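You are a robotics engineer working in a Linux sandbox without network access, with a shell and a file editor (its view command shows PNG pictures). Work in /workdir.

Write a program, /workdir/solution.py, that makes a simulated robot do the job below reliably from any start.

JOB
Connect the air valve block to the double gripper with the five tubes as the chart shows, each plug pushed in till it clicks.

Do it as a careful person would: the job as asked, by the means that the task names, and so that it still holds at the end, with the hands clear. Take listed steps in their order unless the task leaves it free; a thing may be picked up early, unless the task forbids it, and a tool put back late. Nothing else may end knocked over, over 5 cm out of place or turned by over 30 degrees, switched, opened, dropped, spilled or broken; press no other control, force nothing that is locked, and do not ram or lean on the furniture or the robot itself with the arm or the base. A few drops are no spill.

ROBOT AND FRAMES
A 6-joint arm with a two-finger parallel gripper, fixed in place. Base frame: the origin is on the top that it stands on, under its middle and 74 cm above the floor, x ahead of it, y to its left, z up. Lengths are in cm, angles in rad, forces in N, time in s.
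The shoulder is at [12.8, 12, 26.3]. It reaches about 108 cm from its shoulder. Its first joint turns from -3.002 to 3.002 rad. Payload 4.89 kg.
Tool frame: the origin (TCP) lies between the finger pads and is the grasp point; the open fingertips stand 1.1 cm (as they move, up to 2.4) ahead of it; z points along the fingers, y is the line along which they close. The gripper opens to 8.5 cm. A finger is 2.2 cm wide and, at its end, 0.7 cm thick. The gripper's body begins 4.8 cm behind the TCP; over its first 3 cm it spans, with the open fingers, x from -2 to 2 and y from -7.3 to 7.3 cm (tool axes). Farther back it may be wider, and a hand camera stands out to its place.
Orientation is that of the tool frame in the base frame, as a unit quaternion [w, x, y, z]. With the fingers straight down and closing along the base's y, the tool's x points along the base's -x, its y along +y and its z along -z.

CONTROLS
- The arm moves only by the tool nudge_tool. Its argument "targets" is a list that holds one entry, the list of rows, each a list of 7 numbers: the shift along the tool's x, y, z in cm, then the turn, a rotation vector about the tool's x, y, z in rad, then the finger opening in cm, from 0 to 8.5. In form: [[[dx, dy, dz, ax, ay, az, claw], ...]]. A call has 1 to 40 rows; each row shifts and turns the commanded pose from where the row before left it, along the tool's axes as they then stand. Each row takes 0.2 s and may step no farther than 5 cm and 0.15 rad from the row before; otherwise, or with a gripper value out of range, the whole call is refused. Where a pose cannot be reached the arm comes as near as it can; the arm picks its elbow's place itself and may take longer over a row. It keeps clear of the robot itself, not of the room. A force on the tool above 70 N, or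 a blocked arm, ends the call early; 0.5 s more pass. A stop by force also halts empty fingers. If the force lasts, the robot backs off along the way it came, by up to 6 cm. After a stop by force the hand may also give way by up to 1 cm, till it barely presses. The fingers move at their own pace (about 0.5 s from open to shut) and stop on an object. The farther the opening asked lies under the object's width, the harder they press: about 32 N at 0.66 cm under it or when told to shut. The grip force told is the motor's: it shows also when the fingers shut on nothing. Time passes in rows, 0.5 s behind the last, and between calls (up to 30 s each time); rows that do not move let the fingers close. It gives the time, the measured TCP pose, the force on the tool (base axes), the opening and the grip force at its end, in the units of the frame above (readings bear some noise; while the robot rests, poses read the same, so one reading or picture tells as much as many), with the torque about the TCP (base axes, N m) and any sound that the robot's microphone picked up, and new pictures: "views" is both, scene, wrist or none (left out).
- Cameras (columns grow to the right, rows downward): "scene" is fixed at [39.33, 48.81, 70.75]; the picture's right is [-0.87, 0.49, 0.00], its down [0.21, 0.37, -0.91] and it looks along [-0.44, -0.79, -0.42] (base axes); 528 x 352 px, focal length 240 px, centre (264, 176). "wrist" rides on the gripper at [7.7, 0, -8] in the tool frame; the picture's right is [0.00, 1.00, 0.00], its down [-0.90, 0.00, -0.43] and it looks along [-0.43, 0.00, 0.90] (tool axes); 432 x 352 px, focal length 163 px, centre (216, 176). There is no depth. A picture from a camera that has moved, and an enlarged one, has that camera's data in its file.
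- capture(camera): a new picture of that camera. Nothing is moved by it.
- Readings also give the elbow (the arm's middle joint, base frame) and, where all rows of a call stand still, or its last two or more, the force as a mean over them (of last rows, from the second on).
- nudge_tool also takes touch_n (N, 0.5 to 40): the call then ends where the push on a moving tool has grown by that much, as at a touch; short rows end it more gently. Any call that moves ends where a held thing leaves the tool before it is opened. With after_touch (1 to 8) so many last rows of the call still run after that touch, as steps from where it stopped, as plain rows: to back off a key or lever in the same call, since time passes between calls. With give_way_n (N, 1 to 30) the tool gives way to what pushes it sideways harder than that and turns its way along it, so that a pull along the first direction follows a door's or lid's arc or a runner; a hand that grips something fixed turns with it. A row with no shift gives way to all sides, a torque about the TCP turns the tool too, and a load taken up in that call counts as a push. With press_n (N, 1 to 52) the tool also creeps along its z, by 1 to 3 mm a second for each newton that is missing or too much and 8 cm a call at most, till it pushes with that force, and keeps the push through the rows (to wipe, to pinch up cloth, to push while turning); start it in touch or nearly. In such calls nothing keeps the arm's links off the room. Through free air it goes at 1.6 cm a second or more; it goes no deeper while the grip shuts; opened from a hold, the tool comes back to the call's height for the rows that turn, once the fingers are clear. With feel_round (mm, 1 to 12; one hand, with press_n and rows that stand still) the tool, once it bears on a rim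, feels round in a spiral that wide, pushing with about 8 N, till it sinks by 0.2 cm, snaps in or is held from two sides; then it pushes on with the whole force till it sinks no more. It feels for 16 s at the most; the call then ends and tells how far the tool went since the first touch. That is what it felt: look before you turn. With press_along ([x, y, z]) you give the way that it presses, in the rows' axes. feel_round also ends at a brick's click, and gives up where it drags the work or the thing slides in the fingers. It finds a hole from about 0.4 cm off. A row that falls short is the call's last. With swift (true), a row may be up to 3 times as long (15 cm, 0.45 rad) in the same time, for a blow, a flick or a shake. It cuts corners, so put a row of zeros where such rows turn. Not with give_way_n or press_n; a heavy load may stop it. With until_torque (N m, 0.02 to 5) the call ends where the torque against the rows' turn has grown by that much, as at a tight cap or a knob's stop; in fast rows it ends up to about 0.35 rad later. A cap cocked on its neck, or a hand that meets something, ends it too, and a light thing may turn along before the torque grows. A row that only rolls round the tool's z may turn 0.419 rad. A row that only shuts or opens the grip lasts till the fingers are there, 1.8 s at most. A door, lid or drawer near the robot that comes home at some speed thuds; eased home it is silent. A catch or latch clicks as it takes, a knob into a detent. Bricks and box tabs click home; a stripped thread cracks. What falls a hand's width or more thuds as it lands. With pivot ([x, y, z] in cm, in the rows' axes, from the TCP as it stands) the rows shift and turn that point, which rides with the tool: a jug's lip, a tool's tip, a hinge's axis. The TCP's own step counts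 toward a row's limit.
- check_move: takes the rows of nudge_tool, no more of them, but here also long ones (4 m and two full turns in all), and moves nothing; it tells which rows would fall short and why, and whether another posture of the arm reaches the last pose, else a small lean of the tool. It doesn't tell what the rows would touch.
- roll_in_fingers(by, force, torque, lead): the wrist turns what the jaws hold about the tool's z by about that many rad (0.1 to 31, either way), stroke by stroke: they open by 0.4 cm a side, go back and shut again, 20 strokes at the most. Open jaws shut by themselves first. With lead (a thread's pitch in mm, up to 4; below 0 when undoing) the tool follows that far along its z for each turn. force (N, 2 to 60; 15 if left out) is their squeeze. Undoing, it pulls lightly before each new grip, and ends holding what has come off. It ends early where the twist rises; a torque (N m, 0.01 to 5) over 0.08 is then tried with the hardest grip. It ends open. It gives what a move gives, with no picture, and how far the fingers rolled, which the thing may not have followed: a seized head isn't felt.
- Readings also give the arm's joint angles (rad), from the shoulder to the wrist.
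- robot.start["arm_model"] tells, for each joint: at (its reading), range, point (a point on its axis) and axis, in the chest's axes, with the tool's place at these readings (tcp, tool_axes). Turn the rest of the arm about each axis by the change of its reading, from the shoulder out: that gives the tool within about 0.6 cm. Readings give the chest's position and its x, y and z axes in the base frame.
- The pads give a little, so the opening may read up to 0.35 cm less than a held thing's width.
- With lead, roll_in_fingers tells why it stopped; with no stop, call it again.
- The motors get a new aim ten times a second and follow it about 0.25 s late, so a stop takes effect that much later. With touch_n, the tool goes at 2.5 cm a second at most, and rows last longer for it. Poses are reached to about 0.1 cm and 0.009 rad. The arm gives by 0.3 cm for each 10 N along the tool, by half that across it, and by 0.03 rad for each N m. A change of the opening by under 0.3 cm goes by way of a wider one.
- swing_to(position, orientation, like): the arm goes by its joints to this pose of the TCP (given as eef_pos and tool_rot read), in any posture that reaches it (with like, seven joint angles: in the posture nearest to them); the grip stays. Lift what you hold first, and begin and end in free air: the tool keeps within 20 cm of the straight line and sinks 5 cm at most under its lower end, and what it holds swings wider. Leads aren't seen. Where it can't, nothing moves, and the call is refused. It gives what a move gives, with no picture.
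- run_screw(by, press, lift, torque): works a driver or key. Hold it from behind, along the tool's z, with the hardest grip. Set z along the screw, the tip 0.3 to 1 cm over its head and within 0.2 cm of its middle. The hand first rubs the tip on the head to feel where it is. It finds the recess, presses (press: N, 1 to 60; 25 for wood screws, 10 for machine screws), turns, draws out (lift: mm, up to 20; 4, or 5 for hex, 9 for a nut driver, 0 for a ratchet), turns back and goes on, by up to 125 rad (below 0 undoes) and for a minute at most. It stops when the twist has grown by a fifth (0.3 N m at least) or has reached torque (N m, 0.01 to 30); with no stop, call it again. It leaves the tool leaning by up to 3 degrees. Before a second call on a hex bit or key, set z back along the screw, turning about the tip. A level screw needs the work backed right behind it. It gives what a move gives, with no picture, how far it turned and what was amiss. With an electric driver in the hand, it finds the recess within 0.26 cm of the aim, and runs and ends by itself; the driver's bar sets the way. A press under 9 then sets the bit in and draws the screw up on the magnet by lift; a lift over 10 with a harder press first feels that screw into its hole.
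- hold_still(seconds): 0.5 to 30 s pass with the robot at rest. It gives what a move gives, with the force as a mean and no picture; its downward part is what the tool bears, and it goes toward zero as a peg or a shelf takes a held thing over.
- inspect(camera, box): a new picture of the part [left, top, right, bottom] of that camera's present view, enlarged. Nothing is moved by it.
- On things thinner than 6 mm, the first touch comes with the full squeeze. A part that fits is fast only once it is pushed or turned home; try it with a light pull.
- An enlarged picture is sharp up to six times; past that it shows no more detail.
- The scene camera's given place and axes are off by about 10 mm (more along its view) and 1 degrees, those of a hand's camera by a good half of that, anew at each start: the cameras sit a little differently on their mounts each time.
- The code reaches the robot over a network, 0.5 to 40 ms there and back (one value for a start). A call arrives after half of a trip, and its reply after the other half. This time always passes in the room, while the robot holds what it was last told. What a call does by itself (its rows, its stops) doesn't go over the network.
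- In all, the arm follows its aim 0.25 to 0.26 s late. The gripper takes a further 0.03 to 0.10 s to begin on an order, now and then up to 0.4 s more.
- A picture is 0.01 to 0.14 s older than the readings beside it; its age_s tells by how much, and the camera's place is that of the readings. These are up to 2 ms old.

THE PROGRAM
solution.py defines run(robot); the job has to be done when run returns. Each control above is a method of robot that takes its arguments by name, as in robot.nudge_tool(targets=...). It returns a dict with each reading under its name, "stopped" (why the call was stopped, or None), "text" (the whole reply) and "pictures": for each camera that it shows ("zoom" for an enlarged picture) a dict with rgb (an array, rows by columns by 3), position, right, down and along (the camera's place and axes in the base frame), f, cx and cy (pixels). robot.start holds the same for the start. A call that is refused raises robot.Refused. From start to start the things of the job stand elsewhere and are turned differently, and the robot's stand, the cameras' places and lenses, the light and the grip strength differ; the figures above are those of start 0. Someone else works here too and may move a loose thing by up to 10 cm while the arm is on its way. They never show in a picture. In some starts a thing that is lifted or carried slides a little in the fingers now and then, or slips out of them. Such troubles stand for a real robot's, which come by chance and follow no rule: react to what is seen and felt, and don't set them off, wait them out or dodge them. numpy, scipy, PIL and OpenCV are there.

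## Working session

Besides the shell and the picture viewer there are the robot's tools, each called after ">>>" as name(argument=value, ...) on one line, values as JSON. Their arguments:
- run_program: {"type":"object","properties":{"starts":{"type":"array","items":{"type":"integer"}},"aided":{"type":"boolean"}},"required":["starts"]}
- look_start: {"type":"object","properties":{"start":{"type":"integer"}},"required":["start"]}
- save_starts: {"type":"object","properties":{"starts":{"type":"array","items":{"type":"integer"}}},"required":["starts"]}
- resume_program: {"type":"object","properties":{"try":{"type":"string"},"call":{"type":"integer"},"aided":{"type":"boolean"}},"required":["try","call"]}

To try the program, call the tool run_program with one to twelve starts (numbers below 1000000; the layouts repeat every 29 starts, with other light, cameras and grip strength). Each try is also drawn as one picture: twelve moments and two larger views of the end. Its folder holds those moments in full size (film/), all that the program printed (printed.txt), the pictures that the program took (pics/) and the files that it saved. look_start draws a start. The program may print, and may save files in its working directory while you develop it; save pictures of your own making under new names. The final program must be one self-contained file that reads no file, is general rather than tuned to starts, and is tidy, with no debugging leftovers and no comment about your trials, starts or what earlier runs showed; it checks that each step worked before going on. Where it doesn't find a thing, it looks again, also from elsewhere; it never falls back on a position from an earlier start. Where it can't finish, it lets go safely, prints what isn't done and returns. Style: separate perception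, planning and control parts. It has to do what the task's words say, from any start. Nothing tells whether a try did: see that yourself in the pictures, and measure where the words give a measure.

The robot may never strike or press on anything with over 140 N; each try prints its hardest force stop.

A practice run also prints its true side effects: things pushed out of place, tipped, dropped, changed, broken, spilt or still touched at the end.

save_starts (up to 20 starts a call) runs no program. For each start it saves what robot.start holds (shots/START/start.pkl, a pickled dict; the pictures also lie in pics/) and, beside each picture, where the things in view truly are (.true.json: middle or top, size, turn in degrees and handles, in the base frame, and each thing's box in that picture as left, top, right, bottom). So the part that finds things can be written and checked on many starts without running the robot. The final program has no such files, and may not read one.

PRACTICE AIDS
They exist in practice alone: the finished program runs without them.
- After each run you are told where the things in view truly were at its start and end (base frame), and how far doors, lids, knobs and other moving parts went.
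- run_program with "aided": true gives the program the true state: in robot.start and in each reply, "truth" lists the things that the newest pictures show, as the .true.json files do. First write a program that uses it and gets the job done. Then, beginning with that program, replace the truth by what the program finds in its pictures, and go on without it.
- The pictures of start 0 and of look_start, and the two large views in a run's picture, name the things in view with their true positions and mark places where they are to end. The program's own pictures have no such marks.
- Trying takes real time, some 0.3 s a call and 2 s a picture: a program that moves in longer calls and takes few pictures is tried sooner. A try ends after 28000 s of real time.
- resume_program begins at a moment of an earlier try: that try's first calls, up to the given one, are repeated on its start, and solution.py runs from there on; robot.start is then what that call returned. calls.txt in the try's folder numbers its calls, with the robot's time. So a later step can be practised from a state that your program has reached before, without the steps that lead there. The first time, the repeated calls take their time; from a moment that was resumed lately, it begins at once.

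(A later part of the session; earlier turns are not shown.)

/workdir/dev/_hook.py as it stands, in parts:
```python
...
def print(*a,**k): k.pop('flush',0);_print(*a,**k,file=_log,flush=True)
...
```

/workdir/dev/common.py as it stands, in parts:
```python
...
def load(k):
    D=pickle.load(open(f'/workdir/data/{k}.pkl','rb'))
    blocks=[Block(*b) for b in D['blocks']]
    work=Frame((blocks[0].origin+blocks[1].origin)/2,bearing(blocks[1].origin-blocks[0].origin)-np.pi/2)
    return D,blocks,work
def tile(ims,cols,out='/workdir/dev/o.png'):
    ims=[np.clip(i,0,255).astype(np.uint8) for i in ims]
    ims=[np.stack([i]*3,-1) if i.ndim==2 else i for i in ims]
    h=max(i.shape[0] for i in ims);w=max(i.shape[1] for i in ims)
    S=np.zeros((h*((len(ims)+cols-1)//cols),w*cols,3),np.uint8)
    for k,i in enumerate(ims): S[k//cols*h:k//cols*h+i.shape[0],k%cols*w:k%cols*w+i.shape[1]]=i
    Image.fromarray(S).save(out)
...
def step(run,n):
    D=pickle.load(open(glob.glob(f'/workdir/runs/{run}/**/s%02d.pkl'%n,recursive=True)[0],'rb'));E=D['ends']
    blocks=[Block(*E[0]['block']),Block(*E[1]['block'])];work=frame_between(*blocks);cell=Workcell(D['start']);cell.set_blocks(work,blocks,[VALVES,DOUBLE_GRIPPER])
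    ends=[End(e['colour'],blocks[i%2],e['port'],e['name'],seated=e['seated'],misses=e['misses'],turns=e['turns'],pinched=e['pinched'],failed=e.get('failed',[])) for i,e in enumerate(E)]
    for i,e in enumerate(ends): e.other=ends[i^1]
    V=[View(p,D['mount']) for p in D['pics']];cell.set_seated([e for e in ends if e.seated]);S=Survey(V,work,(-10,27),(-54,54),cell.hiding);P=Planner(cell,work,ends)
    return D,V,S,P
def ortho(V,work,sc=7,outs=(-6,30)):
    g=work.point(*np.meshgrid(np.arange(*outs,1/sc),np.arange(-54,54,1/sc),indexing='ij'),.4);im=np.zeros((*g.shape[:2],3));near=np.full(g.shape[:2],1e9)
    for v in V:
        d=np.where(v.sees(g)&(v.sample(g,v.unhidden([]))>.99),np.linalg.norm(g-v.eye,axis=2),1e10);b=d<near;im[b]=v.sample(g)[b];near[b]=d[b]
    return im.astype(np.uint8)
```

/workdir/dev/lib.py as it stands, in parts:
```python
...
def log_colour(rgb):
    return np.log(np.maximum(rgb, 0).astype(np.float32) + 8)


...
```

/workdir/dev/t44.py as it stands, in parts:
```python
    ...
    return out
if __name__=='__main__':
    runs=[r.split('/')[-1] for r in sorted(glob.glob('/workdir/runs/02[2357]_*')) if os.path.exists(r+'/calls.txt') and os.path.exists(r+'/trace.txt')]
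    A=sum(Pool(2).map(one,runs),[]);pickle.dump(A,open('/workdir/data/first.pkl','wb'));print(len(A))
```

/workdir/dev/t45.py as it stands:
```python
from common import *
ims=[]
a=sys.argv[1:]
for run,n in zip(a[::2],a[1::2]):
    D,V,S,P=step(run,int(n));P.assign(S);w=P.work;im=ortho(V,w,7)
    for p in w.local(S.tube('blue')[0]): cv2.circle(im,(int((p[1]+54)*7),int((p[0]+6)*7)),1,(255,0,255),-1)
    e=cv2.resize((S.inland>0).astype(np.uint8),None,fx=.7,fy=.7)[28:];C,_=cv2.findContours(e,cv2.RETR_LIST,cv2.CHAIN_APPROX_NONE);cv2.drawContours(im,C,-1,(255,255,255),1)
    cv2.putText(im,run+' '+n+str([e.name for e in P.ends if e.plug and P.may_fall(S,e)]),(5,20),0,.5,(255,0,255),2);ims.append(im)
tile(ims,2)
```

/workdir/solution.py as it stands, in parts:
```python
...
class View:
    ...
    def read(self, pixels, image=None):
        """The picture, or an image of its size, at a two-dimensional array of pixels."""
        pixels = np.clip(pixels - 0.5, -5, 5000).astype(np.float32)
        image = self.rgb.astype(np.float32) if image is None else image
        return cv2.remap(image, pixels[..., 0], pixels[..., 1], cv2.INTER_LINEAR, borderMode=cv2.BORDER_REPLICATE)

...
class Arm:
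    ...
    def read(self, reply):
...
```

```bash
cd /workdir/dev && sed -n 1,60p ../src/b1_view.py; cat > t46.py <<'E'
from common import *
import os
from multiprocessing import Pool
cv2.setNumThreads(1)
def one(run):
    f=sorted(glob.glob(f'/workdir/runs/{run}/**/s0*.pkl',recursive=True))
    if not f: return None
    n=int(f[0][-6:-4])
    D,V,S,P=step(run,n);w=P.work
    im=ortho(V,w,4,(-10,34))
    return run,im
if __name__=='__main__':
    runs=[r.split('/')[-1] for r in sorted(glob.glob('/workdir/runs/02[2357]_*'))]
    A=[a for a in Pool(2).map(one,runs) if a]
    pickle.dump(A,open('/workdir/data/orth.pkl','wb'));print(len(A))
    ims=[]
    for r,im in A[:24]:
        im=im.copy();cv2.putText(im,r,(5,15),0,.5,(255,0,255),1);ims.append(im)
    tile(ims,3)
E
time python3 t46.py
```

```text
# ----------------------------------------------------------------------------- perception

class View:
    """A picture with its camera.  'mount' corrects the stated place and turn of the camera."""

    def __init__(self, picture, mount=None, on_hand=True):
        self.picture, self.on_hand = picture, on_hand
        self.rgb = picture["rgb"]
        self.focal, self.centre = picture["f"], np.array([picture["cx"], picture["cy"]])
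        self.size = np.array(self.rgb.shape[1::-1])
        self.eye = np.array(picture["position"], float)
        self.axes = np.column_stack([picture["right"], picture["down"], picture["along"]])
        if mount is not None:
            self.eye = self.eye + self.axes @ mount[:3]
            self.axes = self.axes @ Rotation.from_rotvec(mount[3:]).as_matrix()

    def pixel(self, points):
        local = (points - self.eye) @ self.axes
        return local[..., :2] / np.maximum(local[..., 2:], 1e-3) * self.focal + self.centre

    def sees(self, points, margin=1.0):
        pixel = self.pixel(points)
        return ((pixel > margin) & (pixel < self.size - margin)).all(-1)

    def read(self, pixels, image=None):
        """The picture, or an image of its size, at a two-dimensional array of pixels."""
        pixels = np.clip(pixels - 0.5, -5, 5000).astype(np.float32)
        image = self.rgb.astype(np.float32) if image is None else image
        return cv2.remap(image, pixels[..., 0], pixels[..., 1], cv2.INTER_LINEAR, borderMode=cv2.BORDER_REPLICATE)

    def sample(self, points, image=None):
        return self.read(self.pixel(points), image)

    def unhidden(self, boxes):
        """An image that is 1 where neither the fingers nor one of these boxes are in the way."""
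        image = np.ones(self.rgb.shape[:2], np.float32)
        if self.on_hand:
            image[max(0, int(self.centre[1] + 0.08 * self.focal)):] = 0
        for frame, low, high in boxes:
            corners = frame.point(*np.array(list(itertools.product(*zip(low, high)))).T)
            cv2.fillConvexPoly(image, cv2.convexHull(np.clip(self.pixel(corners), -9000, 9000).astype(np.int32)), 0)
        return image


def log_colour(rgb):
    return np.log(np.maximum(rgb, 0).astype(np.float32) + 8)


def tints(logs):
    return np.stack([logs[..., 0] - logs[..., 1], logs[..., 1] - logs[..., 2], logs.mean(-1)], -1)


def blueness(logs):
    return logs[..., 2] - logs[..., 0]


def peaks(score, threshold, spacing):
    """Rows and columns of the local maxima above a threshold, best first."""
38
real	0m18.:00s
user	0m32.043s
sys	0m3.386s
```

View /workdir/dev/o.png

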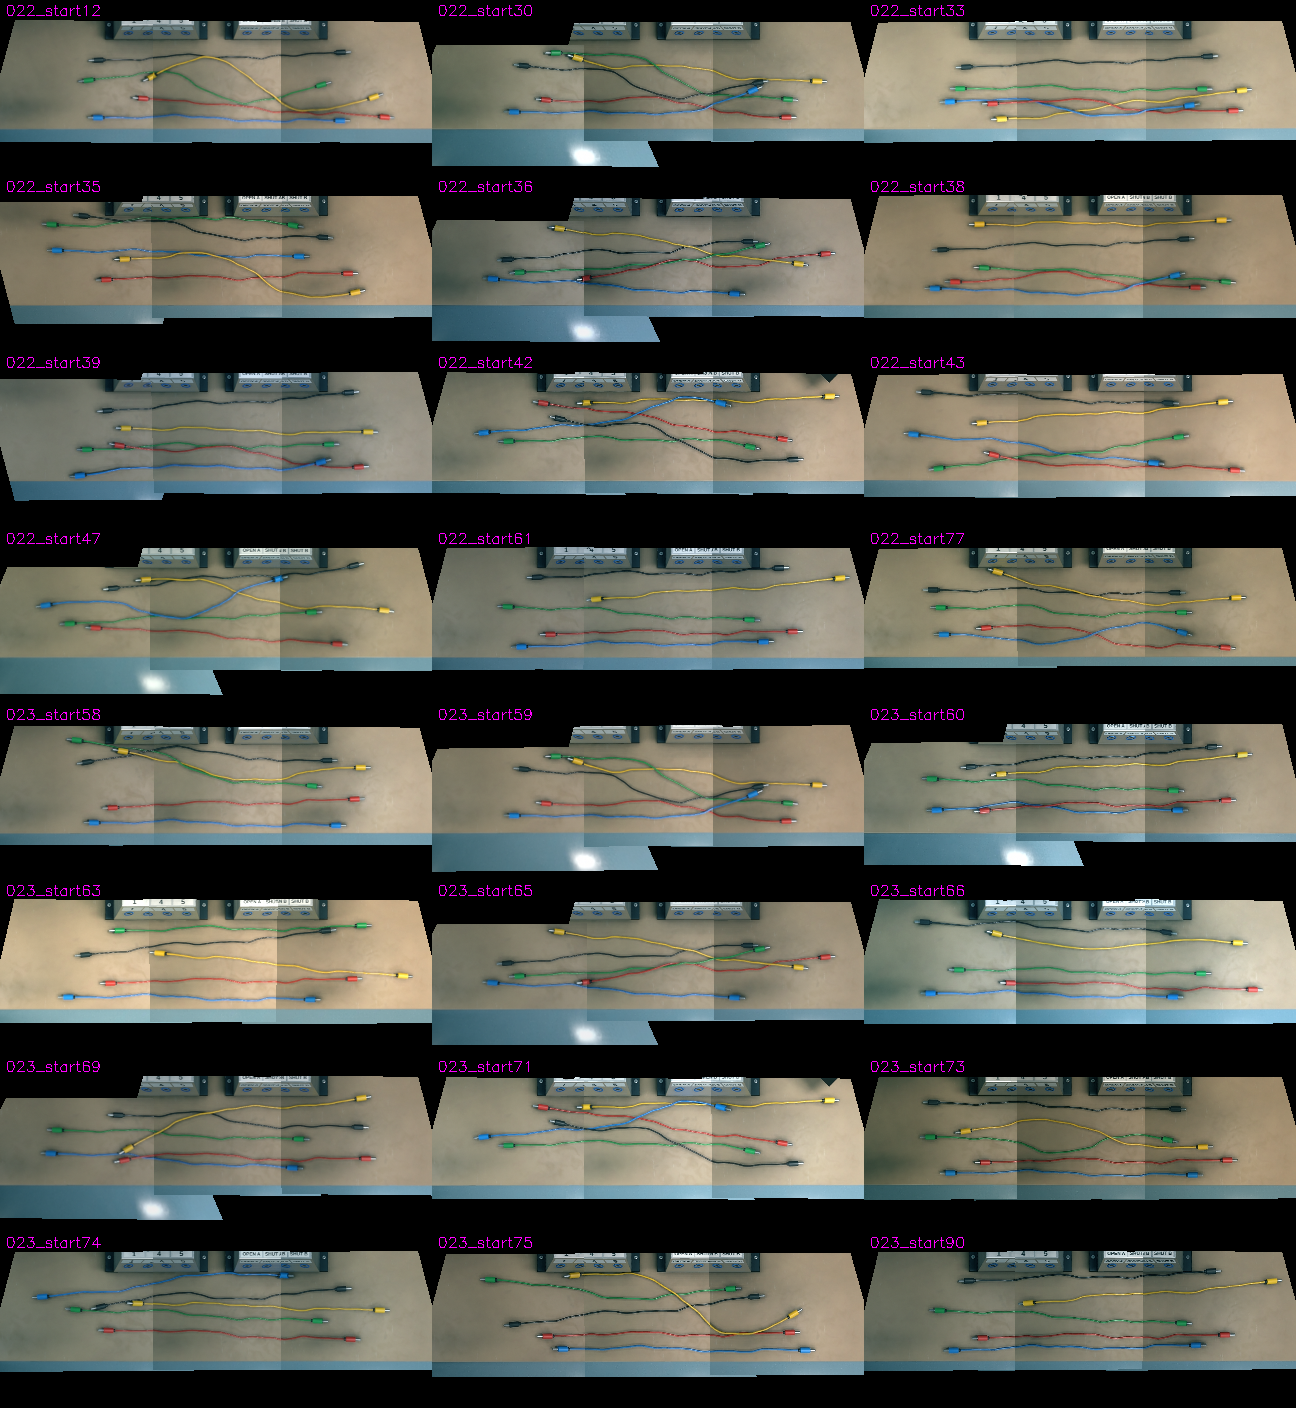

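```bash
cd /workdir/dev && cat > t47.py <<'E'
from common import *
A=pickle.load(open('/workdir/data/orth.pkl','rb'))
for r,im in A:
    L=log_colour(cv2.medianBlur(im,5));ok=im.sum(2)>0
    ok=ndimage.binary_erosion(ok,iterations=3)
    rb=L[...,0]-L[...,2];gb=L[...,1]-L[...,2];rg=L[...,0]-L[...,1]
    outs=-10+np.arange(im.shape[0])/4
    # edge per column
    d=np.where(ok[2:]&ok[:-2],rb[:-2]-rb[2:],0);d[:100]=0
    cols=np.arange(40,400,10);e=outs[1:-1][d[:,cols].argmax(0)]
    T=ok&((outs>3)&(outs<20.5))[:,None];F=ok&(outs>23)[:,None]
    Lb=log_colour(cv2.medianBlur(im,25));rbb=Lb[...,0]-Lb[...,2];rgb_=Lb[...,0]-Lb[...,1]
    T=ndimage.binary_erosion(T,iterations=4)
    print(r,'edge %.1f %.1f %.1f'%tuple(np.percentile(e,[15,50,85])),'rb T',np.percentile(rbb[T],[0.5,50,95]),'F',np.percentile(rb[F],[50,99]) if F.any() else None,'rg T',np.percentile(rgb_[T],[0.5,50,95]),'F',np.percentile(rg[F],[50,99]) if F.any() else None)
E
python3 t47.py
```

```text
022_start12 edge 22.0 22.2 22.2 rb T [0.02 0.18 0.25] F [-0.42 -0.36] rg T [-0.09  0.04  0.1 ] F [-0.32 -0.27]
022_start30 edge 22.0 22.2 22.2 rb T [0.01 0.16 0.23] F [-0.46 -0.  ] rg T [-0.14  0.02  0.07] F [-0.36 -0.  ]
022_start33 edge 22.0 22.0 22.2 rb T [0.15 0.22 0.24] F [-0.35 -0.28] rg T [-0.02  0.06  0.08] F [-0.27 -0.21]
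022_start35 edge 22.2 22.2 22.2 rb T [0.2  0.27 0.31] F [-0.34 -0.21] rg T [0.03 0.09 0.13] F [-0.27 -0.17]
022_start36 edge 22.2 22.2 22.2 rb T [-0.07  0.09  0.16] F [-0.53 -0.06] rg T [-0.16  0.    0.06] F [-0.38 -0.05]
022_start38 edge 22.0 22.0 22.2 rb T [0.18 0.29 0.33] F [-0.31 -0.24] rg T [0.02 0.09 0.13] F [-0.27 -0.21]
022_start39 edge 22.2 22.2 22.2 rb T [-0.04  0.07  0.12] F [-0.56 -0.43] rg T [-0.1  -0.02  0.03] F [-0.4  -0.28]
022_start42 edge 22.0 22.2 22.2 rb T [0.07 0.18 0.26] F [-0.42 -0.3 ] rg T [-0.04  0.05  0.11] F [-0.31 -0.21]
022_start43 edge 22.0 22.0 22.0 rb T [0.2  0.28 0.31] F [-0.29 -0.16] rg T [0.05 0.1  0.13] F [-0.22 -0.12]
022_start47 edge 22.2 22.2 22.2 rb T [0.14 0.23 0.28] F [-0.41 -0.02] rg T [-0.03  0.03  0.09] F [-0.34 -0.05]
022_start61 edge 22.2 22.2 22.2 rb T [0.02 0.11 0.15] F [-0.5  -0.42] rg T [-0.05  0.    0.05] F [-0.36 -0.29]
022_start77 edge 22.0 22.2 22.2 rb T [0.16 0.25 0.3 ] F [-0.35 -0.33] rg T [0.   0.05 0.1 ] F [-0.31 -0.29]
023_start58 edge 22.2 22.2 22.2 rb T [0.07 0.19 0.23] F [-0.4  -0.36] rg T [-0.04  0.05  0.09] F [-0.3  -0.27]
023_start59 edge 22.0 22.0 22.0 rb T [0.1  0.23 0.28] F [-0.37 -0.  ] rg T [-0.06  0.07  0.12] F [-0.29  0.  ]
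023_start60 edge 22.2 22.2 22.2 rb T [0.06 0.15 0.22] F [-0.48 -0.  ] rg T [-0.06  0.02  0.08] F [-0.36  0.  ]
023_start63 edge 22.2 22.2 22.2 rb T [0.23 0.32 0.35] F [-0.26 -0.25] rg T [0.07 0.11 0.14] F [-0.22 -0.21]
023_start65 edge 22.1 22.2 22.2 rb T [0.07 0.18 0.23] F [-0.44 -0.04] rg T [-0.05  0.04  0.08] F [-0.33 -0.03]
023_start66 edge 22.2 22.2 22.2 rb T [-0.11  0.08  0.15] F [-0.52 -0.42] rg T [-0.21 -0.02  0.04] F [-0.39 -0.29]
023_start69 edge 22.2 22.2 22.2 rb T [0.08 0.17 0.22] F [-0.51 -0.03] rg T [-0.05  0.03  0.08] F [-0.39 -0.03]
023_start71 edge 22.2 22.2 22.2 rb T [0.1  0.19 0.22] F [-0.38 -0.31] rg T [-0.01  0.05  0.08] F [-0.29 -0.22]
023_start73 edge 22.0 22.2 22.2 rb T [0.07 0.28 0.34] F [-0.35 -0.23] rg T [-0.14  0.06  0.12] F [-0.32 -0.21]
023_start74 edge 22.2 22.2 22.2 rb T [0.03 0.12 0.16] F [-0.5  -0.41] rg T [-0.08 -0.02  0.03] F [-0.38 -0.31]
023_start75 edge 22.2 22.2 22.2 rb T [0.12 0.2  0.26] F [-0.39 -0.3 ] rg T [-0.01  0.06  0.1 ] F [-0.3  -0.22]
023_start90 edge 22.1 22.2 22.2 rb T [0.04 0.15 0.21] F [-0.48 -0.38] rg T [-0.08  0.01  0.06] F [-0.37 -0.28]
025_start100 edge 22.2 22.2 22.2 rb T [0.19 0.27 0.31] F [-0.29 -0.2 ] rg T [0.02 0.09 0.11] F [-0.24 -0.17]
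025_start102 edge 22.2 22.2 22.2 rb T [0.07 0.21 0.26] F [-0.38 -0.26] rg T [-0.09  0.06  0.12] F [-0.29 -0.19]
025_start88 edge 22.2 22.2 22.2 rb T [0.14 0.25 0.29] F [-0.33 -0.  ] rg T [-0.03  0.09  0.12] F [-0.26 -0.  ]
025_start89 edge 22.2 22.2 22.5 rb T [0.2  0.29 0.34] F [-0.35 -0.02] rg T [0.02 0.08 0.13] F [-0.3  -0.04]
025_start91 edge 22.0 22.2 22.2 rb T [0.12 0.21 0.27] F [-0.42 -0.31] rg T [-0.05  0.03  0.08] F [-0.34 -0.25]
025_start92 edge 22.0 22.2 22.2 rb T [0.12 0.22 0.27] F [-0.37 -0.27] rg T [-0.01  0.07  0.1 ] F [-0.28 -0.2 ]
025_start93 edge 22.0 22.2 22.2 rb T [0.12 0.19 0.24] F [-0.41 -0.34] rg T [-0.03  0.04  0.08] F [-0.32 -0.26]
025_start94 edge 22.2 22.2 22.2 rb T [0.1  0.19 0.23] F [-0.39 -0.37] rg T [-0.01  0.06  0.09] F [-0.29 -0.27]
025_start95 edge 22.2 22.2 22.2 rb T [0.22 0.3  0.33] F [-0.29 -0.17] rg T [0.05 0.1  0.12] F [-0.24 -0.14]
025_start96 edge 19.2 22.2 22.2 rb T [0.04 0.16 0.22] F [-0.45 -0.39] rg T [-0.07  0.01  0.05] F [-0.36 -0.31]
025_start97 edge 22.0 22.0 22.2 rb T [0.18 0.3  0.35] F [-0.32 -0.23] rg T [-0.01  0.08  0.13] F [-0.29 -0.21]
027_start22 edge 22.2 22.2 22.2 rb T [0.11 0.19 0.25] F [-0.41 -0.31] rg T [-0.03  0.04  0.09] F [-0.32 -0.24]
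027_start28 edge 22.2 22.2 22.2 rb T [0.11 0.2  0.24] F [-0.39 -0.21] rg T [-0.02  0.05  0.09] F [-0.29 -0.16]
027_start87 edge 22.2 22.2 22.2 rb T [0.12 0.21 0.25] F [-0.38 -0.35] rg T [-0.02  0.04  0.08] F [-0.31 -0.28]
```

```bash
cd /workdir && grep -n "inland\|\.seen" src/*.py; cat src/b3_read.py; cat dev/t17.py; cat dev/trace.py
```

```text
src/b2_survey.py:72:        self.seen = np.isfinite(nearest)
src/b2_survey.py:73:        if not self.seen.any():
src/b2_survey.py:75:        table = self.seen & (warmth > np.percentile(warmth[self.seen], 95) - 0.15)
src/b2_survey.py:76:        self.inland = ndimage.distance_transform_edt(table) / scale
src/b2_survey.py:83:        return tuple(np.moveaxis(np.clip(index, 0, np.array(self.seen.shape) - 1), -1, 0))
src/b3_read.py:8:    on_table = survey.inland[survey.cells(points)] > 1.5
src/e_plan.py:158:        at_edge = (self.work.local(points)[:, 0] > 15) & (survey.inland[survey.cells(points)] < 1.0)
src/e_plan.py:159:        limit = 3.0 if end.other.seated else survey.inland[survey.cells(end.other.plug.centre)] if end.other.plug else np.inf
src/e_plan.py:160:        return at_edge.sum() >= 3 and survey.inland[survey.cells(end.plug.centre)] <= limit
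src/e_plan.py:241:        inland = survey.inland[survey.cells(centres)]
src/e_plan.py:242:        cost = 3 * np.maximum(2.4 - room, 0) ** 2 + 0.5 * np.maximum(6 - inland, 0) + 100 * (inland < 3)


def frame_from_tubes(survey, base):
    """A guess of where the blocks stand: the tubes lie side by side in front of them.  None if they are not seen."""
    tubes = [survey.tube(colour) for colour in ("red", "green", "yellow")]
    points, bearings = (np.concatenate(part) for part in zip(*tubes))
    colours = np.repeat(np.arange(3), [len(tube[0]) for tube in tubes])
    on_table = survey.inland[survey.cells(points)] > 1.5
    if on_table.sum() < 50:
        return None
    fellows = (np.linalg.norm(points[:, None] - points, axis=2) < 25) & on_table
    kept = fellows[fellows.sum(1).argmax()]
    for _ in range(3):
        frame = Frame(points[kept].mean(0) * [1, 1, 0], np.angle(np.exp(2j * bearings[kept]).sum()) / 2 + np.pi / 2)
        out, along, _ = frame.local(points).T
        kept = on_table & (np.abs(out) < 16) & (np.abs(along) < 45) & (np.abs(np.cos(bearings - frame.angle)) < 0.7)
        if kept.sum() < 50:
            return None
    span = np.percentile(along[kept], (3, 97))
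    if span[1] - span[0] < 35 or np.sum(np.bincount(colours[kept]) >= 15) < 2:
        return None
    centre = frame.point(0, span.mean(), 0)
    angle = bearing(frame.out * np.sign(frame.out @ (centre - base)))
    return Frame(centre - 11 * heading(angle), angle)


def lettering(views, block):
    """The share of ink towards the sides of a block's port labels: words have some there, digits have none."""
    shares = []
    aside, height = np.meshgrid(np.r_[-1.4:-0.7:15j, 0.7:1.4:15j], np.linspace(6.75, 7.45, 10))
    for view, port in itertools.product(views, block.ports()):
        points = port * [1, 1, 0] + aside[..., None] * block.along + height[..., None] * UP
        if view.sees(points).all():
            bright = log_colour(view.sample(points)).mean(2)
            shares.append(np.mean(bright < np.percentile(bright, 90) - 0.3))
    return np.median(shares)


def read_chart(view, work):
    """The colours of the chart's lines from top to bottom, at their left and at their right ends; None if unclear."""
    scale = 12
    slope = np.arange(36, 0, -1 / scale)[:, None]
    grid = work.point(-15 - 0.35 * slope, np.arange(-60, 60, 1 / scale), 0.94 * slope)
    rgb = view.sample(grid)
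    paper = cv2.medianBlur(cv2.dilate(rgb, np.ones((scale, scale))).astype(np.uint8), 4 * scale + 1)
    contrast = tints(log_colour(rgb)) - tints(log_colour(paper))
    shown = view.sees(grid) & (view.sample(grid, view.unhidden([])) > 0.99)
    masks = {colour: ndimage.binary_opening((share > 0) & shown)
             for colour, share in colour_shares(contrast, ON_PAPER).items() if colour != "black"}
    together = np.min([ndimage.uniform_filter(mask.astype(np.float32), 14 * scale) for mask in masks.values()], axis=0)
    if together.max() < 0.005:
        return None
    middle, ends = np.argwhere(together > 0.9 * together.max()).mean(0), []
    for mask in masks.values():
        cells = np.argwhere(mask)
        cells = cells[(np.abs(cells - middle) < np.array([11, 9]) * scale).all(1)]
        if len(cells) < scale ** 2:
            return None
        left, right = np.percentile(cells[:, 1], (22, 78))
        ends.append([np.median(cells[cells[:, 1] <= left], axis=0), np.median(cells[cells[:, 1] >= right], axis=0)])
    beyond = np.array(ends) + np.array([[0, -3], [0, 3]]) * scale
    if not ndimage.map_coordinates(shown, beyond.reshape(-1, 2).T, order=0).all():
        return None
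    stroke = ndimage.grey_opening(-contrast[..., 2], (scale // 4, scale))
    columns = [order_with_black(dict(zip(masks, places)), stroke) for places in zip(*ends)]
    return None if None in columns else columns


def order_with_black(places, stroke):
    """Puts four coloured line ends in order, with black in the free row that shows a dark stroke; None if unclear."""
    order = sorted(places, key=lambda colour: places[colour][0])
    cells, darkness = np.array([places[colour] for colour in order]), np.zeros(5)
    for gap in range(5):
        rows = np.delete(np.arange(5), gap)
        step, first = np.polyfit(rows, cells, 1)
        if np.abs(first[0] + rows * step[0] - cells[:, 0]).max() < 0.15 * step[0]:
            spots = first + np.outer(gap + np.linspace(-0.3, 0.3, 13), step)
            darkness[gap] = ndimage.map_coordinates(stroke, spots.T, order=1).max()
    gap = darkness.argmax()
    return order[:gap] + ["black"] + order[gap:] if darkness[gap] > np.sort(darkness)[-2] + 0.4 else None
from common import *
import collections;C=collections.Counter()
for k in range(20):
    D,blocks,work,cell=setup(k);t=time.time()
    S=Survey([View(p,D['mount']) for p in D['top']],work,(-6,27),(-52,52),cell.hiding)
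    ends=mkends(blocks);P=Planner(cell,work,ends);P.assign(S);out=[]
    for e in ends:
        g=e.plug and P.grasp(S,e,DOCKING_GRIPS)
        if g: C[g[0].side,g[0].depth]+=1;continue
        g=e.plug and P.grasp(S,e,MOVING_GRIPS);w=e.plug and tuple(work.local(e.plug.centre)[:2].round(1).tolist())
        if g:
            g,p=g;t1=time.time();L=P.laying_pose(S,e,g.held(e.colour),p);C['move']+=1
            out.append('%s%s m(%d,%.2f,%.1f,%.1f,%.2f)>%s'%(e.name,w,g.side,g.rake,g.place,g.roll,g.opening,work.local(g.held('red').in_base(L).centre)[:2].round().astype(int)))
        else: out.append('%s%s DRAG'%(e.name,w))
    c=P.choose(S);print(k,'%.1f'%(time.time()-t),' '.join(out),'->',c[0].name,c[1])
print(C)


# ---- development tracing
import functools,pickle,time,traceback
np.set_printoptions(precision=2,suppress=True,linewidth=200)
G={'calls':0,'pics':0}
_print=print;_log=open('trace.txt','w')
def print(*a,**k): k.pop('flush',0);_print(*a,**k,file=_log,flush=True)
Job.MOST_STEPS=30
def _fmt(v):
    w=G.get('work')
    if isinstance(v,End): return '%s%d'%(v.colour,v.name.endswith('gripper'))+(' @%s %.2f'%(w.local(v.plug.centre)[:2],wrap(bearing(v.plug.axis)-w.angle)) if v.plug and not v.seated else '')
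    if isinstance(v,Grip): return 'G(%d %.2f %.1f %.2f %.1f%s)'%(v.side,v.rake,v.roll,v.depth,v.opening,' STEM' if v.place>2 else ' COLLAR' if v.place<-2 else '')
    if isinstance(v,np.ndarray) and v.shape==(6,) and w: return str(np.r_[w.local(v[:3]),v[3]-w.angle,v[4:]])
    if isinstance(v,(tuple,list)) and len(v)<5: return ' '.join(_fmt(x) for x in v)
    if isinstance(v,(Survey,Plug,View,list)): return ''
    if isinstance(v,Frame): return '%s %.3f'%(v.origin[:2],v.angle)
    if isinstance(v,float): return '%.2f'%v
    return str(v)
def _wrap(cls,name,args=True,state=False):
    f=getattr(cls,name)
    @functools.wraps(f)
    def g(self,*a,**k):
        r=f(self,*a,**k);arm=G['arm']
        print('[%d %.0fs] %s %s -> %s'%(G['calls'],arm.reply['clock'],name,_fmt(a) if args else '',_fmt(r)),('w %.2f F %s'%(arm.width,arm.force@G['work'].axes) if state else ''),flush=True)
        return r
    setattr(cls,name,g)
class _Robot:
    def __init__(s,r): s.r=r;s.start=r.start;s.Refused=r.Refused
    def __getattr__(s,n):
        def f(**k):
            G['calls']+=1;r=getattr(s.r,n)(**k);G['last_reply']=r;G['pics']+=len(r.get('pictures') or {})
            if n=='nudge_tool':
                h=[l for l in r['text'].splitlines() if l.startswith('heard')]
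                if 'out of reach' in r['text']: print('   OUT',[l[:200] for l in r['text'].splitlines() if 'out of reach' in l])
                if r['stopped'] or h: print('     [%d]'%G['calls'],str(r['stopped'])[:90] if r['stopped'] else '',*h)
            return r
        return f
_ai=Arm.__init__
def _ainit(s,*a): _ai(s,*a);G['arm']=s
Arm.__init__=_ainit
_pi=Planner.__init__
def _pinit(s,*a): _pi(s,*a);G['work']=s.work;G['planner']=s
Planner.__init__=_pinit
_ch=Planner.choose
def _choose(s,survey):
    G['n']=G.get('n',0)+1;st=G['arm'].robot.start
    pickle.dump(dict(pics=[v.picture for v in survey.views],mount=G['arm'].mount,ends=[dict(colour=e.colour,block=(e.block.origin,e.block.angle,e.block.port_height),port=e.port,name=e.name,seated=e.seated,misses=e.misses,turns=e.turns,pinched=e.pinched,failed=e.failed) for e in s.ends],start={k:v for k,v in st.items() if k!='truth'},call=G['calls'],pose=G['arm'].commanded),open('s%02d.pkl'%G['n'],'wb'))
    r=_ch(s,survey);print('== step',G['n'],'[%d %.0fs]'%(G['calls'],G['arm'].reply['clock']),_fmt(r),'| unseen',[_fmt(e) for e in s.ends if not e.seated and not e.plug],flush=True);return r
Planner.choose=_choose
_pg=Planner.grasp
def _grasp(s,survey,*a):
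    r=_pg(s,survey,*a)
    if survey.scale>10: print('   grasp',_fmt(a[0]),_fmt(r))
    return r
Planner.grasp=_grasp
for c,n,a,st in ((Scout,'find_tubes',0,0),(Scout,'measure_blocks',0,0),(Scout,'read_chart',0,0),(Planner,'pinch',0,0),(Planner,'drag_goal',0,0),(Planner,'laying_pose',0,0),(Fitter,'close_on',0,1),(Fitter,'stands_pull',0,1),(Fitter,'push_home',0,1),(Arm,'feel_for_hole',0,1),(Scout,'empty_ports',0,0)): _wrap(c,n,a,st)
_gap=Fitter.gap
def _g(s,*a):
    r=_gap(s,*a);t='(%.2f %.0fN)'%(r,s.arm.force@a[0].block.out)
    if G.get('last')!=t: print(t,end='')
    G['last']=t;return r
Fitter.gap=_g
_ph=Fitter.push_home
def _push(s,end,held):
    arm=s.arm;arm.move(docking_pose(held,end,2.5,arm.commanded),step=0.8,rest=2,touch_n=8);p=held.in_base(arm.pose)
    G['last_reply']=None;v=arm.look(p.centre+3.2*np.array(list(itertools.product((-1,1),repeat=3)))*.8)
    T=[t for t in (G['last_reply'].get('truth') or []) if t['name']==end.colour+' tube plug'];t=min(T,key=lambda t:np.linalg.norm(t['centre']-p.centre)) if T else None
    d=t and (np.array(t['centre'])-p.centre-.45*p.axis)@np.column_stack([p.axis,p.across,UP])
    print('   inhand',d,t and t['tilt'],'w %.2f'%arm.width,arm.force@G['work'].axes)
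    pickle.dump(dict(pic=v.picture,mount=arm.mount,held=vars(held),pose=arm.pose,truth=t,d=d),open('h%02d.pkl'%G['n'],'wb'))
    return _ph(s,end,held)
Fitter.push_home=_push
_mv=Arm.travel
def _move(s,goal,*a,**k):
    c=G['calls'];r=_mv(s,goal,*a,**k)
    if not r and G['calls']>c: print('   SHORT',s.pose-goal,s.force,s.reply['joint angles'])
    return r
Arm.travel=_move
_run=run
def run(robot):
    t=time.time()
    try: _run(_Robot(robot))
    except Exception: _print(traceback.format_exc()[-700:]);print(traceback.format_exc())
    p=G.get('planner');_print('END seated',p and sum(e.seated for e in p.ends),'steps',G.get('n'),'calls',G['calls'],'pics',G['pics'],'clock',G['arm'].reply['clock'],'real %.0f'%(time.time()-t))
```

```bash
cd /workdir/dev && python3 - <<'E'
import pickle,numpy as np
A=pickle.load(open('/workdir/data/first.pkl','rb'))
for a in sorted(A,key=lambda a:a[9]):
    print('%-13s %2d %-8s'%a[:3],' me %5.1f %5.1f other %5.1f %5.1f  max %5.1f sur %5.1f -> max %5.1f  other %5.1f %5.1f'%a[4:])
E
```

```text
027_start22    3 red0      me  21.6 -10.0 other   5.2  44.2  max  20.1 sur -14.2 -> max   8.3  other   4.8  36.7
025_start94    5 red0      me  15.3 -16.0 other   9.1  44.2  max  14.7 sur -13.9 -> max  11.9  other   9.9  35.7
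023_start65    4 red0      me  15.2 -15.9 other   9.1  44.2  max  14.5 sur -13.8 -> max  11.6  other  10.2  36.1
027_start28    4 blue0     me  20.0 -21.2 other  17.6  39.1  max  19.7 sur -13.0 -> max  18.1  other  18.1  29.9
025_start95    3 red0      me  15.6 -17.6 other  17.3  43.1  max  17.4 sur -12.7 -> max  17.4  other  17.1  34.0
023_start66    3 red0      me  15.6 -17.7 other  17.1  43.0  max  17.4 sur -12.6 -> max  17.4  other  17.2  34.0
022_start12    2 red0      me  14.5 -18.6 other  19.1  42.0  max  18.7 sur -11.8 -> max  18.6  other  18.6  33.7
023_start71    4 green1    me  13.6  25.5 other  12.2 -35.1  max  12.9 sur  -8.8 -> max  12.5  other  12.3 -31.2
025_start100   4 green1    me  13.6  25.6 other  12.2 -35.1  max  12.6 sur  -8.8 -> max  12.5  other  12.2 -31.1
022_start43    5 red0      me  15.6 -21.8 other  19.4  38.5  max  19.1 sur  -8.4 -> max  19.0  other  19.2  33.4
022_start33    3 red0      me  15.8 -22.2 other  17.5  38.3  max  18.1 sur  -8.0 -> max  17.6  other  17.4  34.1
025_start91    3 red0      me  15.8 -22.1 other  17.5  38.3  max  18.1 sur  -8.0 -> max  17.2  other  17.5  34.6
023_start69    4 red0      me  16.0 -23.2 other  15.6  37.3  max  16.1 sur  -6.8 -> max  15.9  other  15.6  34.4
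025_start102   4 red0      me  16.6 -24.0 other  15.9  36.8  max  16.8 sur  -6.4 -> max  16.6  other  16.1  34.3
023_start73    1 red0      me  16.5 -24.0 other  15.9  36.8  max  21.5 sur  -6.4 -> max  16.6  other  16.0  34.1
022_start77    6 red0      me  14.9 -23.8 other  19.7  36.2  max  19.7 sur  -6.1 -> max  19.3  other  19.6  33.7
023_start60    4 red0      me  16.4 -24.2 other  13.9  36.4  max  16.0 sur  -5.9 -> max  15.5  other  14.2  34.1
025_start89    2 red0      me  16.6 -24.2 other  14.1  36.4  max  16.1 sur  -5.9 -> max  15.5  other  14.3  34.3
022_start61    3 red0      me  16.4 -24.6 other  15.8  36.1  max  16.6 sur  -5.7 -> max  16.4  other  15.9  34.4
023_start90    4 red0      me  16.3 -24.6 other  15.6  36.1  max  16.4 sur  -5.6 -> max  16.3  other  15.7  34.1
022_start39    3 red0      me  13.2 -24.5 other  18.4  35.7  max  18.6 sur  -5.4 -> max  18.2  other  18.6  34.9
025_start97    7 blue0     me  20.0 -28.9 other  15.7  31.5  max  20.2 sur  -5.2 -> max  17.1  other  16.1  29.3
022_start39    6 blue0     me  20.3 -28.9 other  15.5  31.4  max  20.1 sur  -5.2 -> max  24.5  other  15.8  29.7
023_start75    8 red0      me  16.3 -25.4 other  15.0  35.4  max  16.0 sur  -4.9 -> max  16.7  other  15.1  33.6
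023_start60    3 yellow0   me  21.8 -12.6 other   2.5  42.5  max  20.0 sur  -4.6 -> max  10.8  other   2.5  42.4
022_start30    4 red0      me  14.8 -25.7 other  19.0  34.5  max  19.1 sur  -4.4 -> max  18.3  other  19.0  33.8
023_start59    4 red0      me  14.6 -25.7 other  19.0  34.5  max  19.0 sur  -4.3 -> max  18.5  other  19.0  33.2
025_start88    4 red0      me  14.8 -25.8 other  19.1  34.4  max  19.2 sur  -4.2 -> max  18.5  other  19.1  33.6
027_start28    6 red0      me  15.3 -26.0 other  15.6  34.6  max  16.5 sur  -4.2 -> max  16.2  other  15.7  33.3
025_start95    5 green1    me  13.2  30.3 other  12.3 -30.5  max  13.3 sur  -4.2 -> max  14.1  other  12.4 -29.4
023_start58    4 red0      me  15.8 -26.1 other  13.7  34.6  max  15.3 sur  -4.1 -> max  15.7  other  13.8  33.4
023_start66    5 green1    me  13.2  30.1 other  12.3 -30.4  max  13.4 sur  -4.1 -> max  13.3  other  12.5 -29.3
027_start87    5 red0      me  15.7 -26.1 other  13.7  34.5  max  15.5 sur  -4.0 -> max  15.7  other  13.9  33.6
025_start92    5 red0      me  15.7 -26.7 other  14.6  34.0  max  15.5 sur  -3.6 -> max  15.9  other  14.7  33.0
023_start63    5 red0      me  15.7 -26.7 other  14.6  34.0  max  15.6 sur  -3.5 -> max  15.8  other  14.7  33.2
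023_start74    5 red0      me  14.5 -27.1 other  16.6  33.5  max  16.7 sur  -3.1 -> max  16.8  other  16.7  32.8
022_start42    7 red0      me  20.9 -24.6 other  11.7  33.2  max  19.6 sur  -2.7 -> max  12.4  other  11.8  33.1
022_start35    5 red0      me  15.8 -27.7 other  14.2  33.0  max  15.8 sur  -2.6 -> max  16.8  other  14.3  32.3
023_start69    1 blue1     me  17.7  19.3 other  14.2 -41.4  max  17.4 sur  -2.5 -> max  17.0  other  14.3 -40.4
025_start93    5 red0      me  15.7 -27.6 other  14.2  32.9  max  15.8 sur  -2.4 -> max  17.1  other  14.2  31.7
022_start36    7 red0      me  19.0 -27.4 other  10.1  32.5  max  18.8 sur  -2.1 -> max  15.1  other  10.1  31.4
025_start93    6 black1    me  16.2  27.2 other  -0.3 -30.3  max  16.1 sur  -1.5 -> max  12.9  other   0.1 -29.7
025_start91    2 yellow0   me  19.5 -19.8 other  12.5  40.4  max  19.4 sur  -1.5 -> max  16.2  other  12.6  40.0
022_start33    2 yellow0   me  19.5 -19.8 other  12.4  40.2  max  19.4 sur  -1.3 -> max  17.0  other  12.7  38.9
025_start94    6 black1    me  18.0  27.3 other  10.4 -31.7  max  17.9 sur  -1.3 -> max  13.2  other  10.4 -31.3
027_start87    8 black1    me  15.9  28.8 other  13.4 -31.6  max  15.3 sur  -1.1 -> max  14.3  other  13.4 -31.3
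025_start100   8 red0      me  18.4 -27.7 other  11.3  31.5  max  17.7 sur  -1.0 -> max  14.3  other  11.4  31.6
023_start71    8 red0      me  18.9 -27.5 other  11.3  31.3  max  18.0 sur  -0.8 -> max  14.6  other  11.4  31.2
022_start47    8 red0      me  14.9 -30.0 other  18.7  30.3  max  18.5 sur  -0.1 -> max  20.5  other  18.7  29.7
022_start36    3 blue1     me  19.3  21.6 other  15.7 -38.9  max  19.1 sur  -0.1 -> max  18.6  other  16.0 -38.1
023_start65    2 blue1     me  19.2  21.6 other  15.5 -38.9  max  19.0 sur  -0.1 -> max  19.3  other  15.7 -37.9
025_start94    2 blue1     me  19.1  21.7 other  15.6 -38.9  max  18.9 sur  -0.0 -> max  19.4  other  15.8 -37.7
023_start69    3 yellow0   me  13.1 -22.2 other   0.6  36.3  max  10.7 sur   1.0 -> max  12.7  other   0.3  38.2
025_start95    4 blue1     me  18.9  23.2 other  18.1 -37.5  max  19.1 sur   1.1 -> max  20.8  other  18.2 -36.6
023_start66    4 blue1     me  18.9  23.2 other  18.1 -37.5  max  19.1 sur   1.2 -> max  20.6  other  18.1 -36.7
025_start92    4 blue1     me  19.6  23.6 other  19.0 -37.1  max  19.9 sur   1.4 -> max  21.1  other  19.1 -36.3
023_start63    4 blue1     me  19.6  23.6 other  19.0 -37.0  max  20.0 sur   1.6 -> max  20.7  other  19.1 -36.3
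025_start96    6 blue0     me  18.2 -35.7 other  10.0  24.2  max  24.3 sur   2.0 -> max  18.6  other  10.1  24.0
022_start42   11 black1    me  16.2  31.7 other  15.0 -27.9  max  15.3 sur   2.5 -> max  14.8  other  15.2 -27.6
023_start60    5 blue1     me  16.3  24.5 other  16.4 -36.0  max  16.9 sur   2.8 -> max  20.6  other  16.3 -35.6
025_start89    3 blue1     me  16.5  24.4 other  16.4 -36.0  max  17.1 sur   2.8 -> max  20.7  other  16.4 -35.5
022_start77    2 blue1     me  16.0  25.6 other  16.5 -34.2  max  24.2 sur   4.5 -> max  24.2  other  16.1 -36.9
025_start88    6 blue1     me  16.4  27.0 other  17.7 -33.6  max  18.3 sur   5.1 -> max  21.4  other  17.7 -33.5
022_start30    6 blue1     me  15.5  27.0 other  17.6 -33.4  max  17.9 sur   5.3 -> max  22.3  other  17.7 -33.2
025_start100   7 yellow0   me  14.8 -27.1 other   1.0  31.4  max  14.7 sur   5.9 -> max  14.2  other   1.3  31.2
025_start94    7 green0    me  13.4 -31.6 other  15.0  28.7  max  14.7 sur   5.9 -> max  20.1  other  15.2  28.7
025_start102   5 blue1     me  19.5  28.2 other  19.2 -32.5  max  19.8 sur   6.0 -> max  24.1  other  19.3 -32.3
023_start73    8 blue1     me  19.5  28.2 other  19.0 -32.5  max  19.8 sur   6.0 -> max  23.8  other  19.3 -32.4
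022_start33    4 blue1     me  19.5  27.1 other  15.1 -32.8  max  19.8 sur   6.1 -> max  18.6  other  15.2 -32.0
023_start71    7 yellow0   me  15.3 -27.2 other   1.2  31.1  max  14.5 sur   6.2 -> max  14.4  other   1.4  31.5
022_start42    8 yellow0   me  17.6 -27.2 other   2.5  31.3  max  17.3 sur   6.3 -> max  17.0  other   2.9  30.8
022_start61    6 blue1     me  18.2  28.9 other  19.4 -31.8  max  19.4 sur   6.6 -> max  24.3  other  19.5 -31.7
022_start77    7 yellow0   me  18.6 -27.3 other   8.2  31.9  max  19.8 sur   6.8 -> max  17.1  other   8.9  30.9
023_start90    3 blue1     me  18.1  29.0 other  19.0 -31.7  max  24.1 sur   6.8 -> max  24.2  other  19.0 -30.8
023_start58    7 blue1     me  20.1  29.8 other  19.4 -30.6  max  20.2 sur   7.8 -> max  24.5  other  20.7 -29.9
027_start87    7 blue1     me  20.2  29.8 other  19.3 -30.6  max  20.3 sur   7.8 -> max  22.1  other   nan   nan
022_start38    8 blue1     me  13.1  29.9 other  18.3 -30.4  max  22.0 sur   8.2 -> max  24.3  other  18.5 -29.9
022_start12    4 blue1     me  20.0  30.9 other  19.2 -29.6  max  19.1 sur   8.8 -> max  19.8  other  19.1 -29.4
022_start61    5 black0    me  14.0 -27.4 other   0.1  31.0  max  13.4 sur  10.0 -> max  14.6  other  -1.3  36.4
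027_start22    4 blue1     me  17.8  31.6 other  15.5 -28.5  max  24.2 sur  10.3 -> max  24.3  other  15.4 -29.0
023_start90    7 black0    me  21.0 -27.8 other  -0.3  29.6  max  19.6 sur  11.2 -> max  14.9  other  -1.2  34.0
025_start96    8 red1      me  17.5  28.8 other  16.3 -31.5  max  17.5 sur  11.5 -> max  19.6  other  16.4 -31.4
022_start38    7 red1      me  17.5  28.9 other  16.3 -31.5  max  17.5 sur  11.5 -> max  17.6  other  16.3 -30.5
022_start35    8 black0    me  15.3 -27.5 other   6.0  30.1  max   9.8 sur  12.4 -> max   8.1  other   8.0  29.6
025_start97    3 red1      me  18.3  35.7 other  13.3 -24.4  max  18.6 sur  18.7 -> max  15.8  other  13.6 -23.3
```

```bash
cd /workdir && python3 - <<'E'
p='src/b2_survey.py';s=open(p).read()
s=s.replace("""        table = self.seen & (warmth > np.percentile(warmth[self.seen], 95) - 0.15)
""","""        warm = warmth + contrast[..., 1] > np.percentile(warmth[self.seen], 95) - 0.15      # the floor is bluer than the table
        table = self.seen & (ndimage.uniform_filter((warm - 0.5) * self.seen, 4 * scale) > 0)
""")
open(p,'w').write(s)
E
sh dev/mk.sh; cp dev/final_026.py solution.py; cd dev; python3 t45.py 025_start102 6 023_start73 9 022_start61 7 023_start58 8 025_start88 7 027_start87 7 027_start87 8 022_start77 2 023_start90 3 027_start22 4 025_start96 6 023_start73 1
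```

```text
(no output)
```

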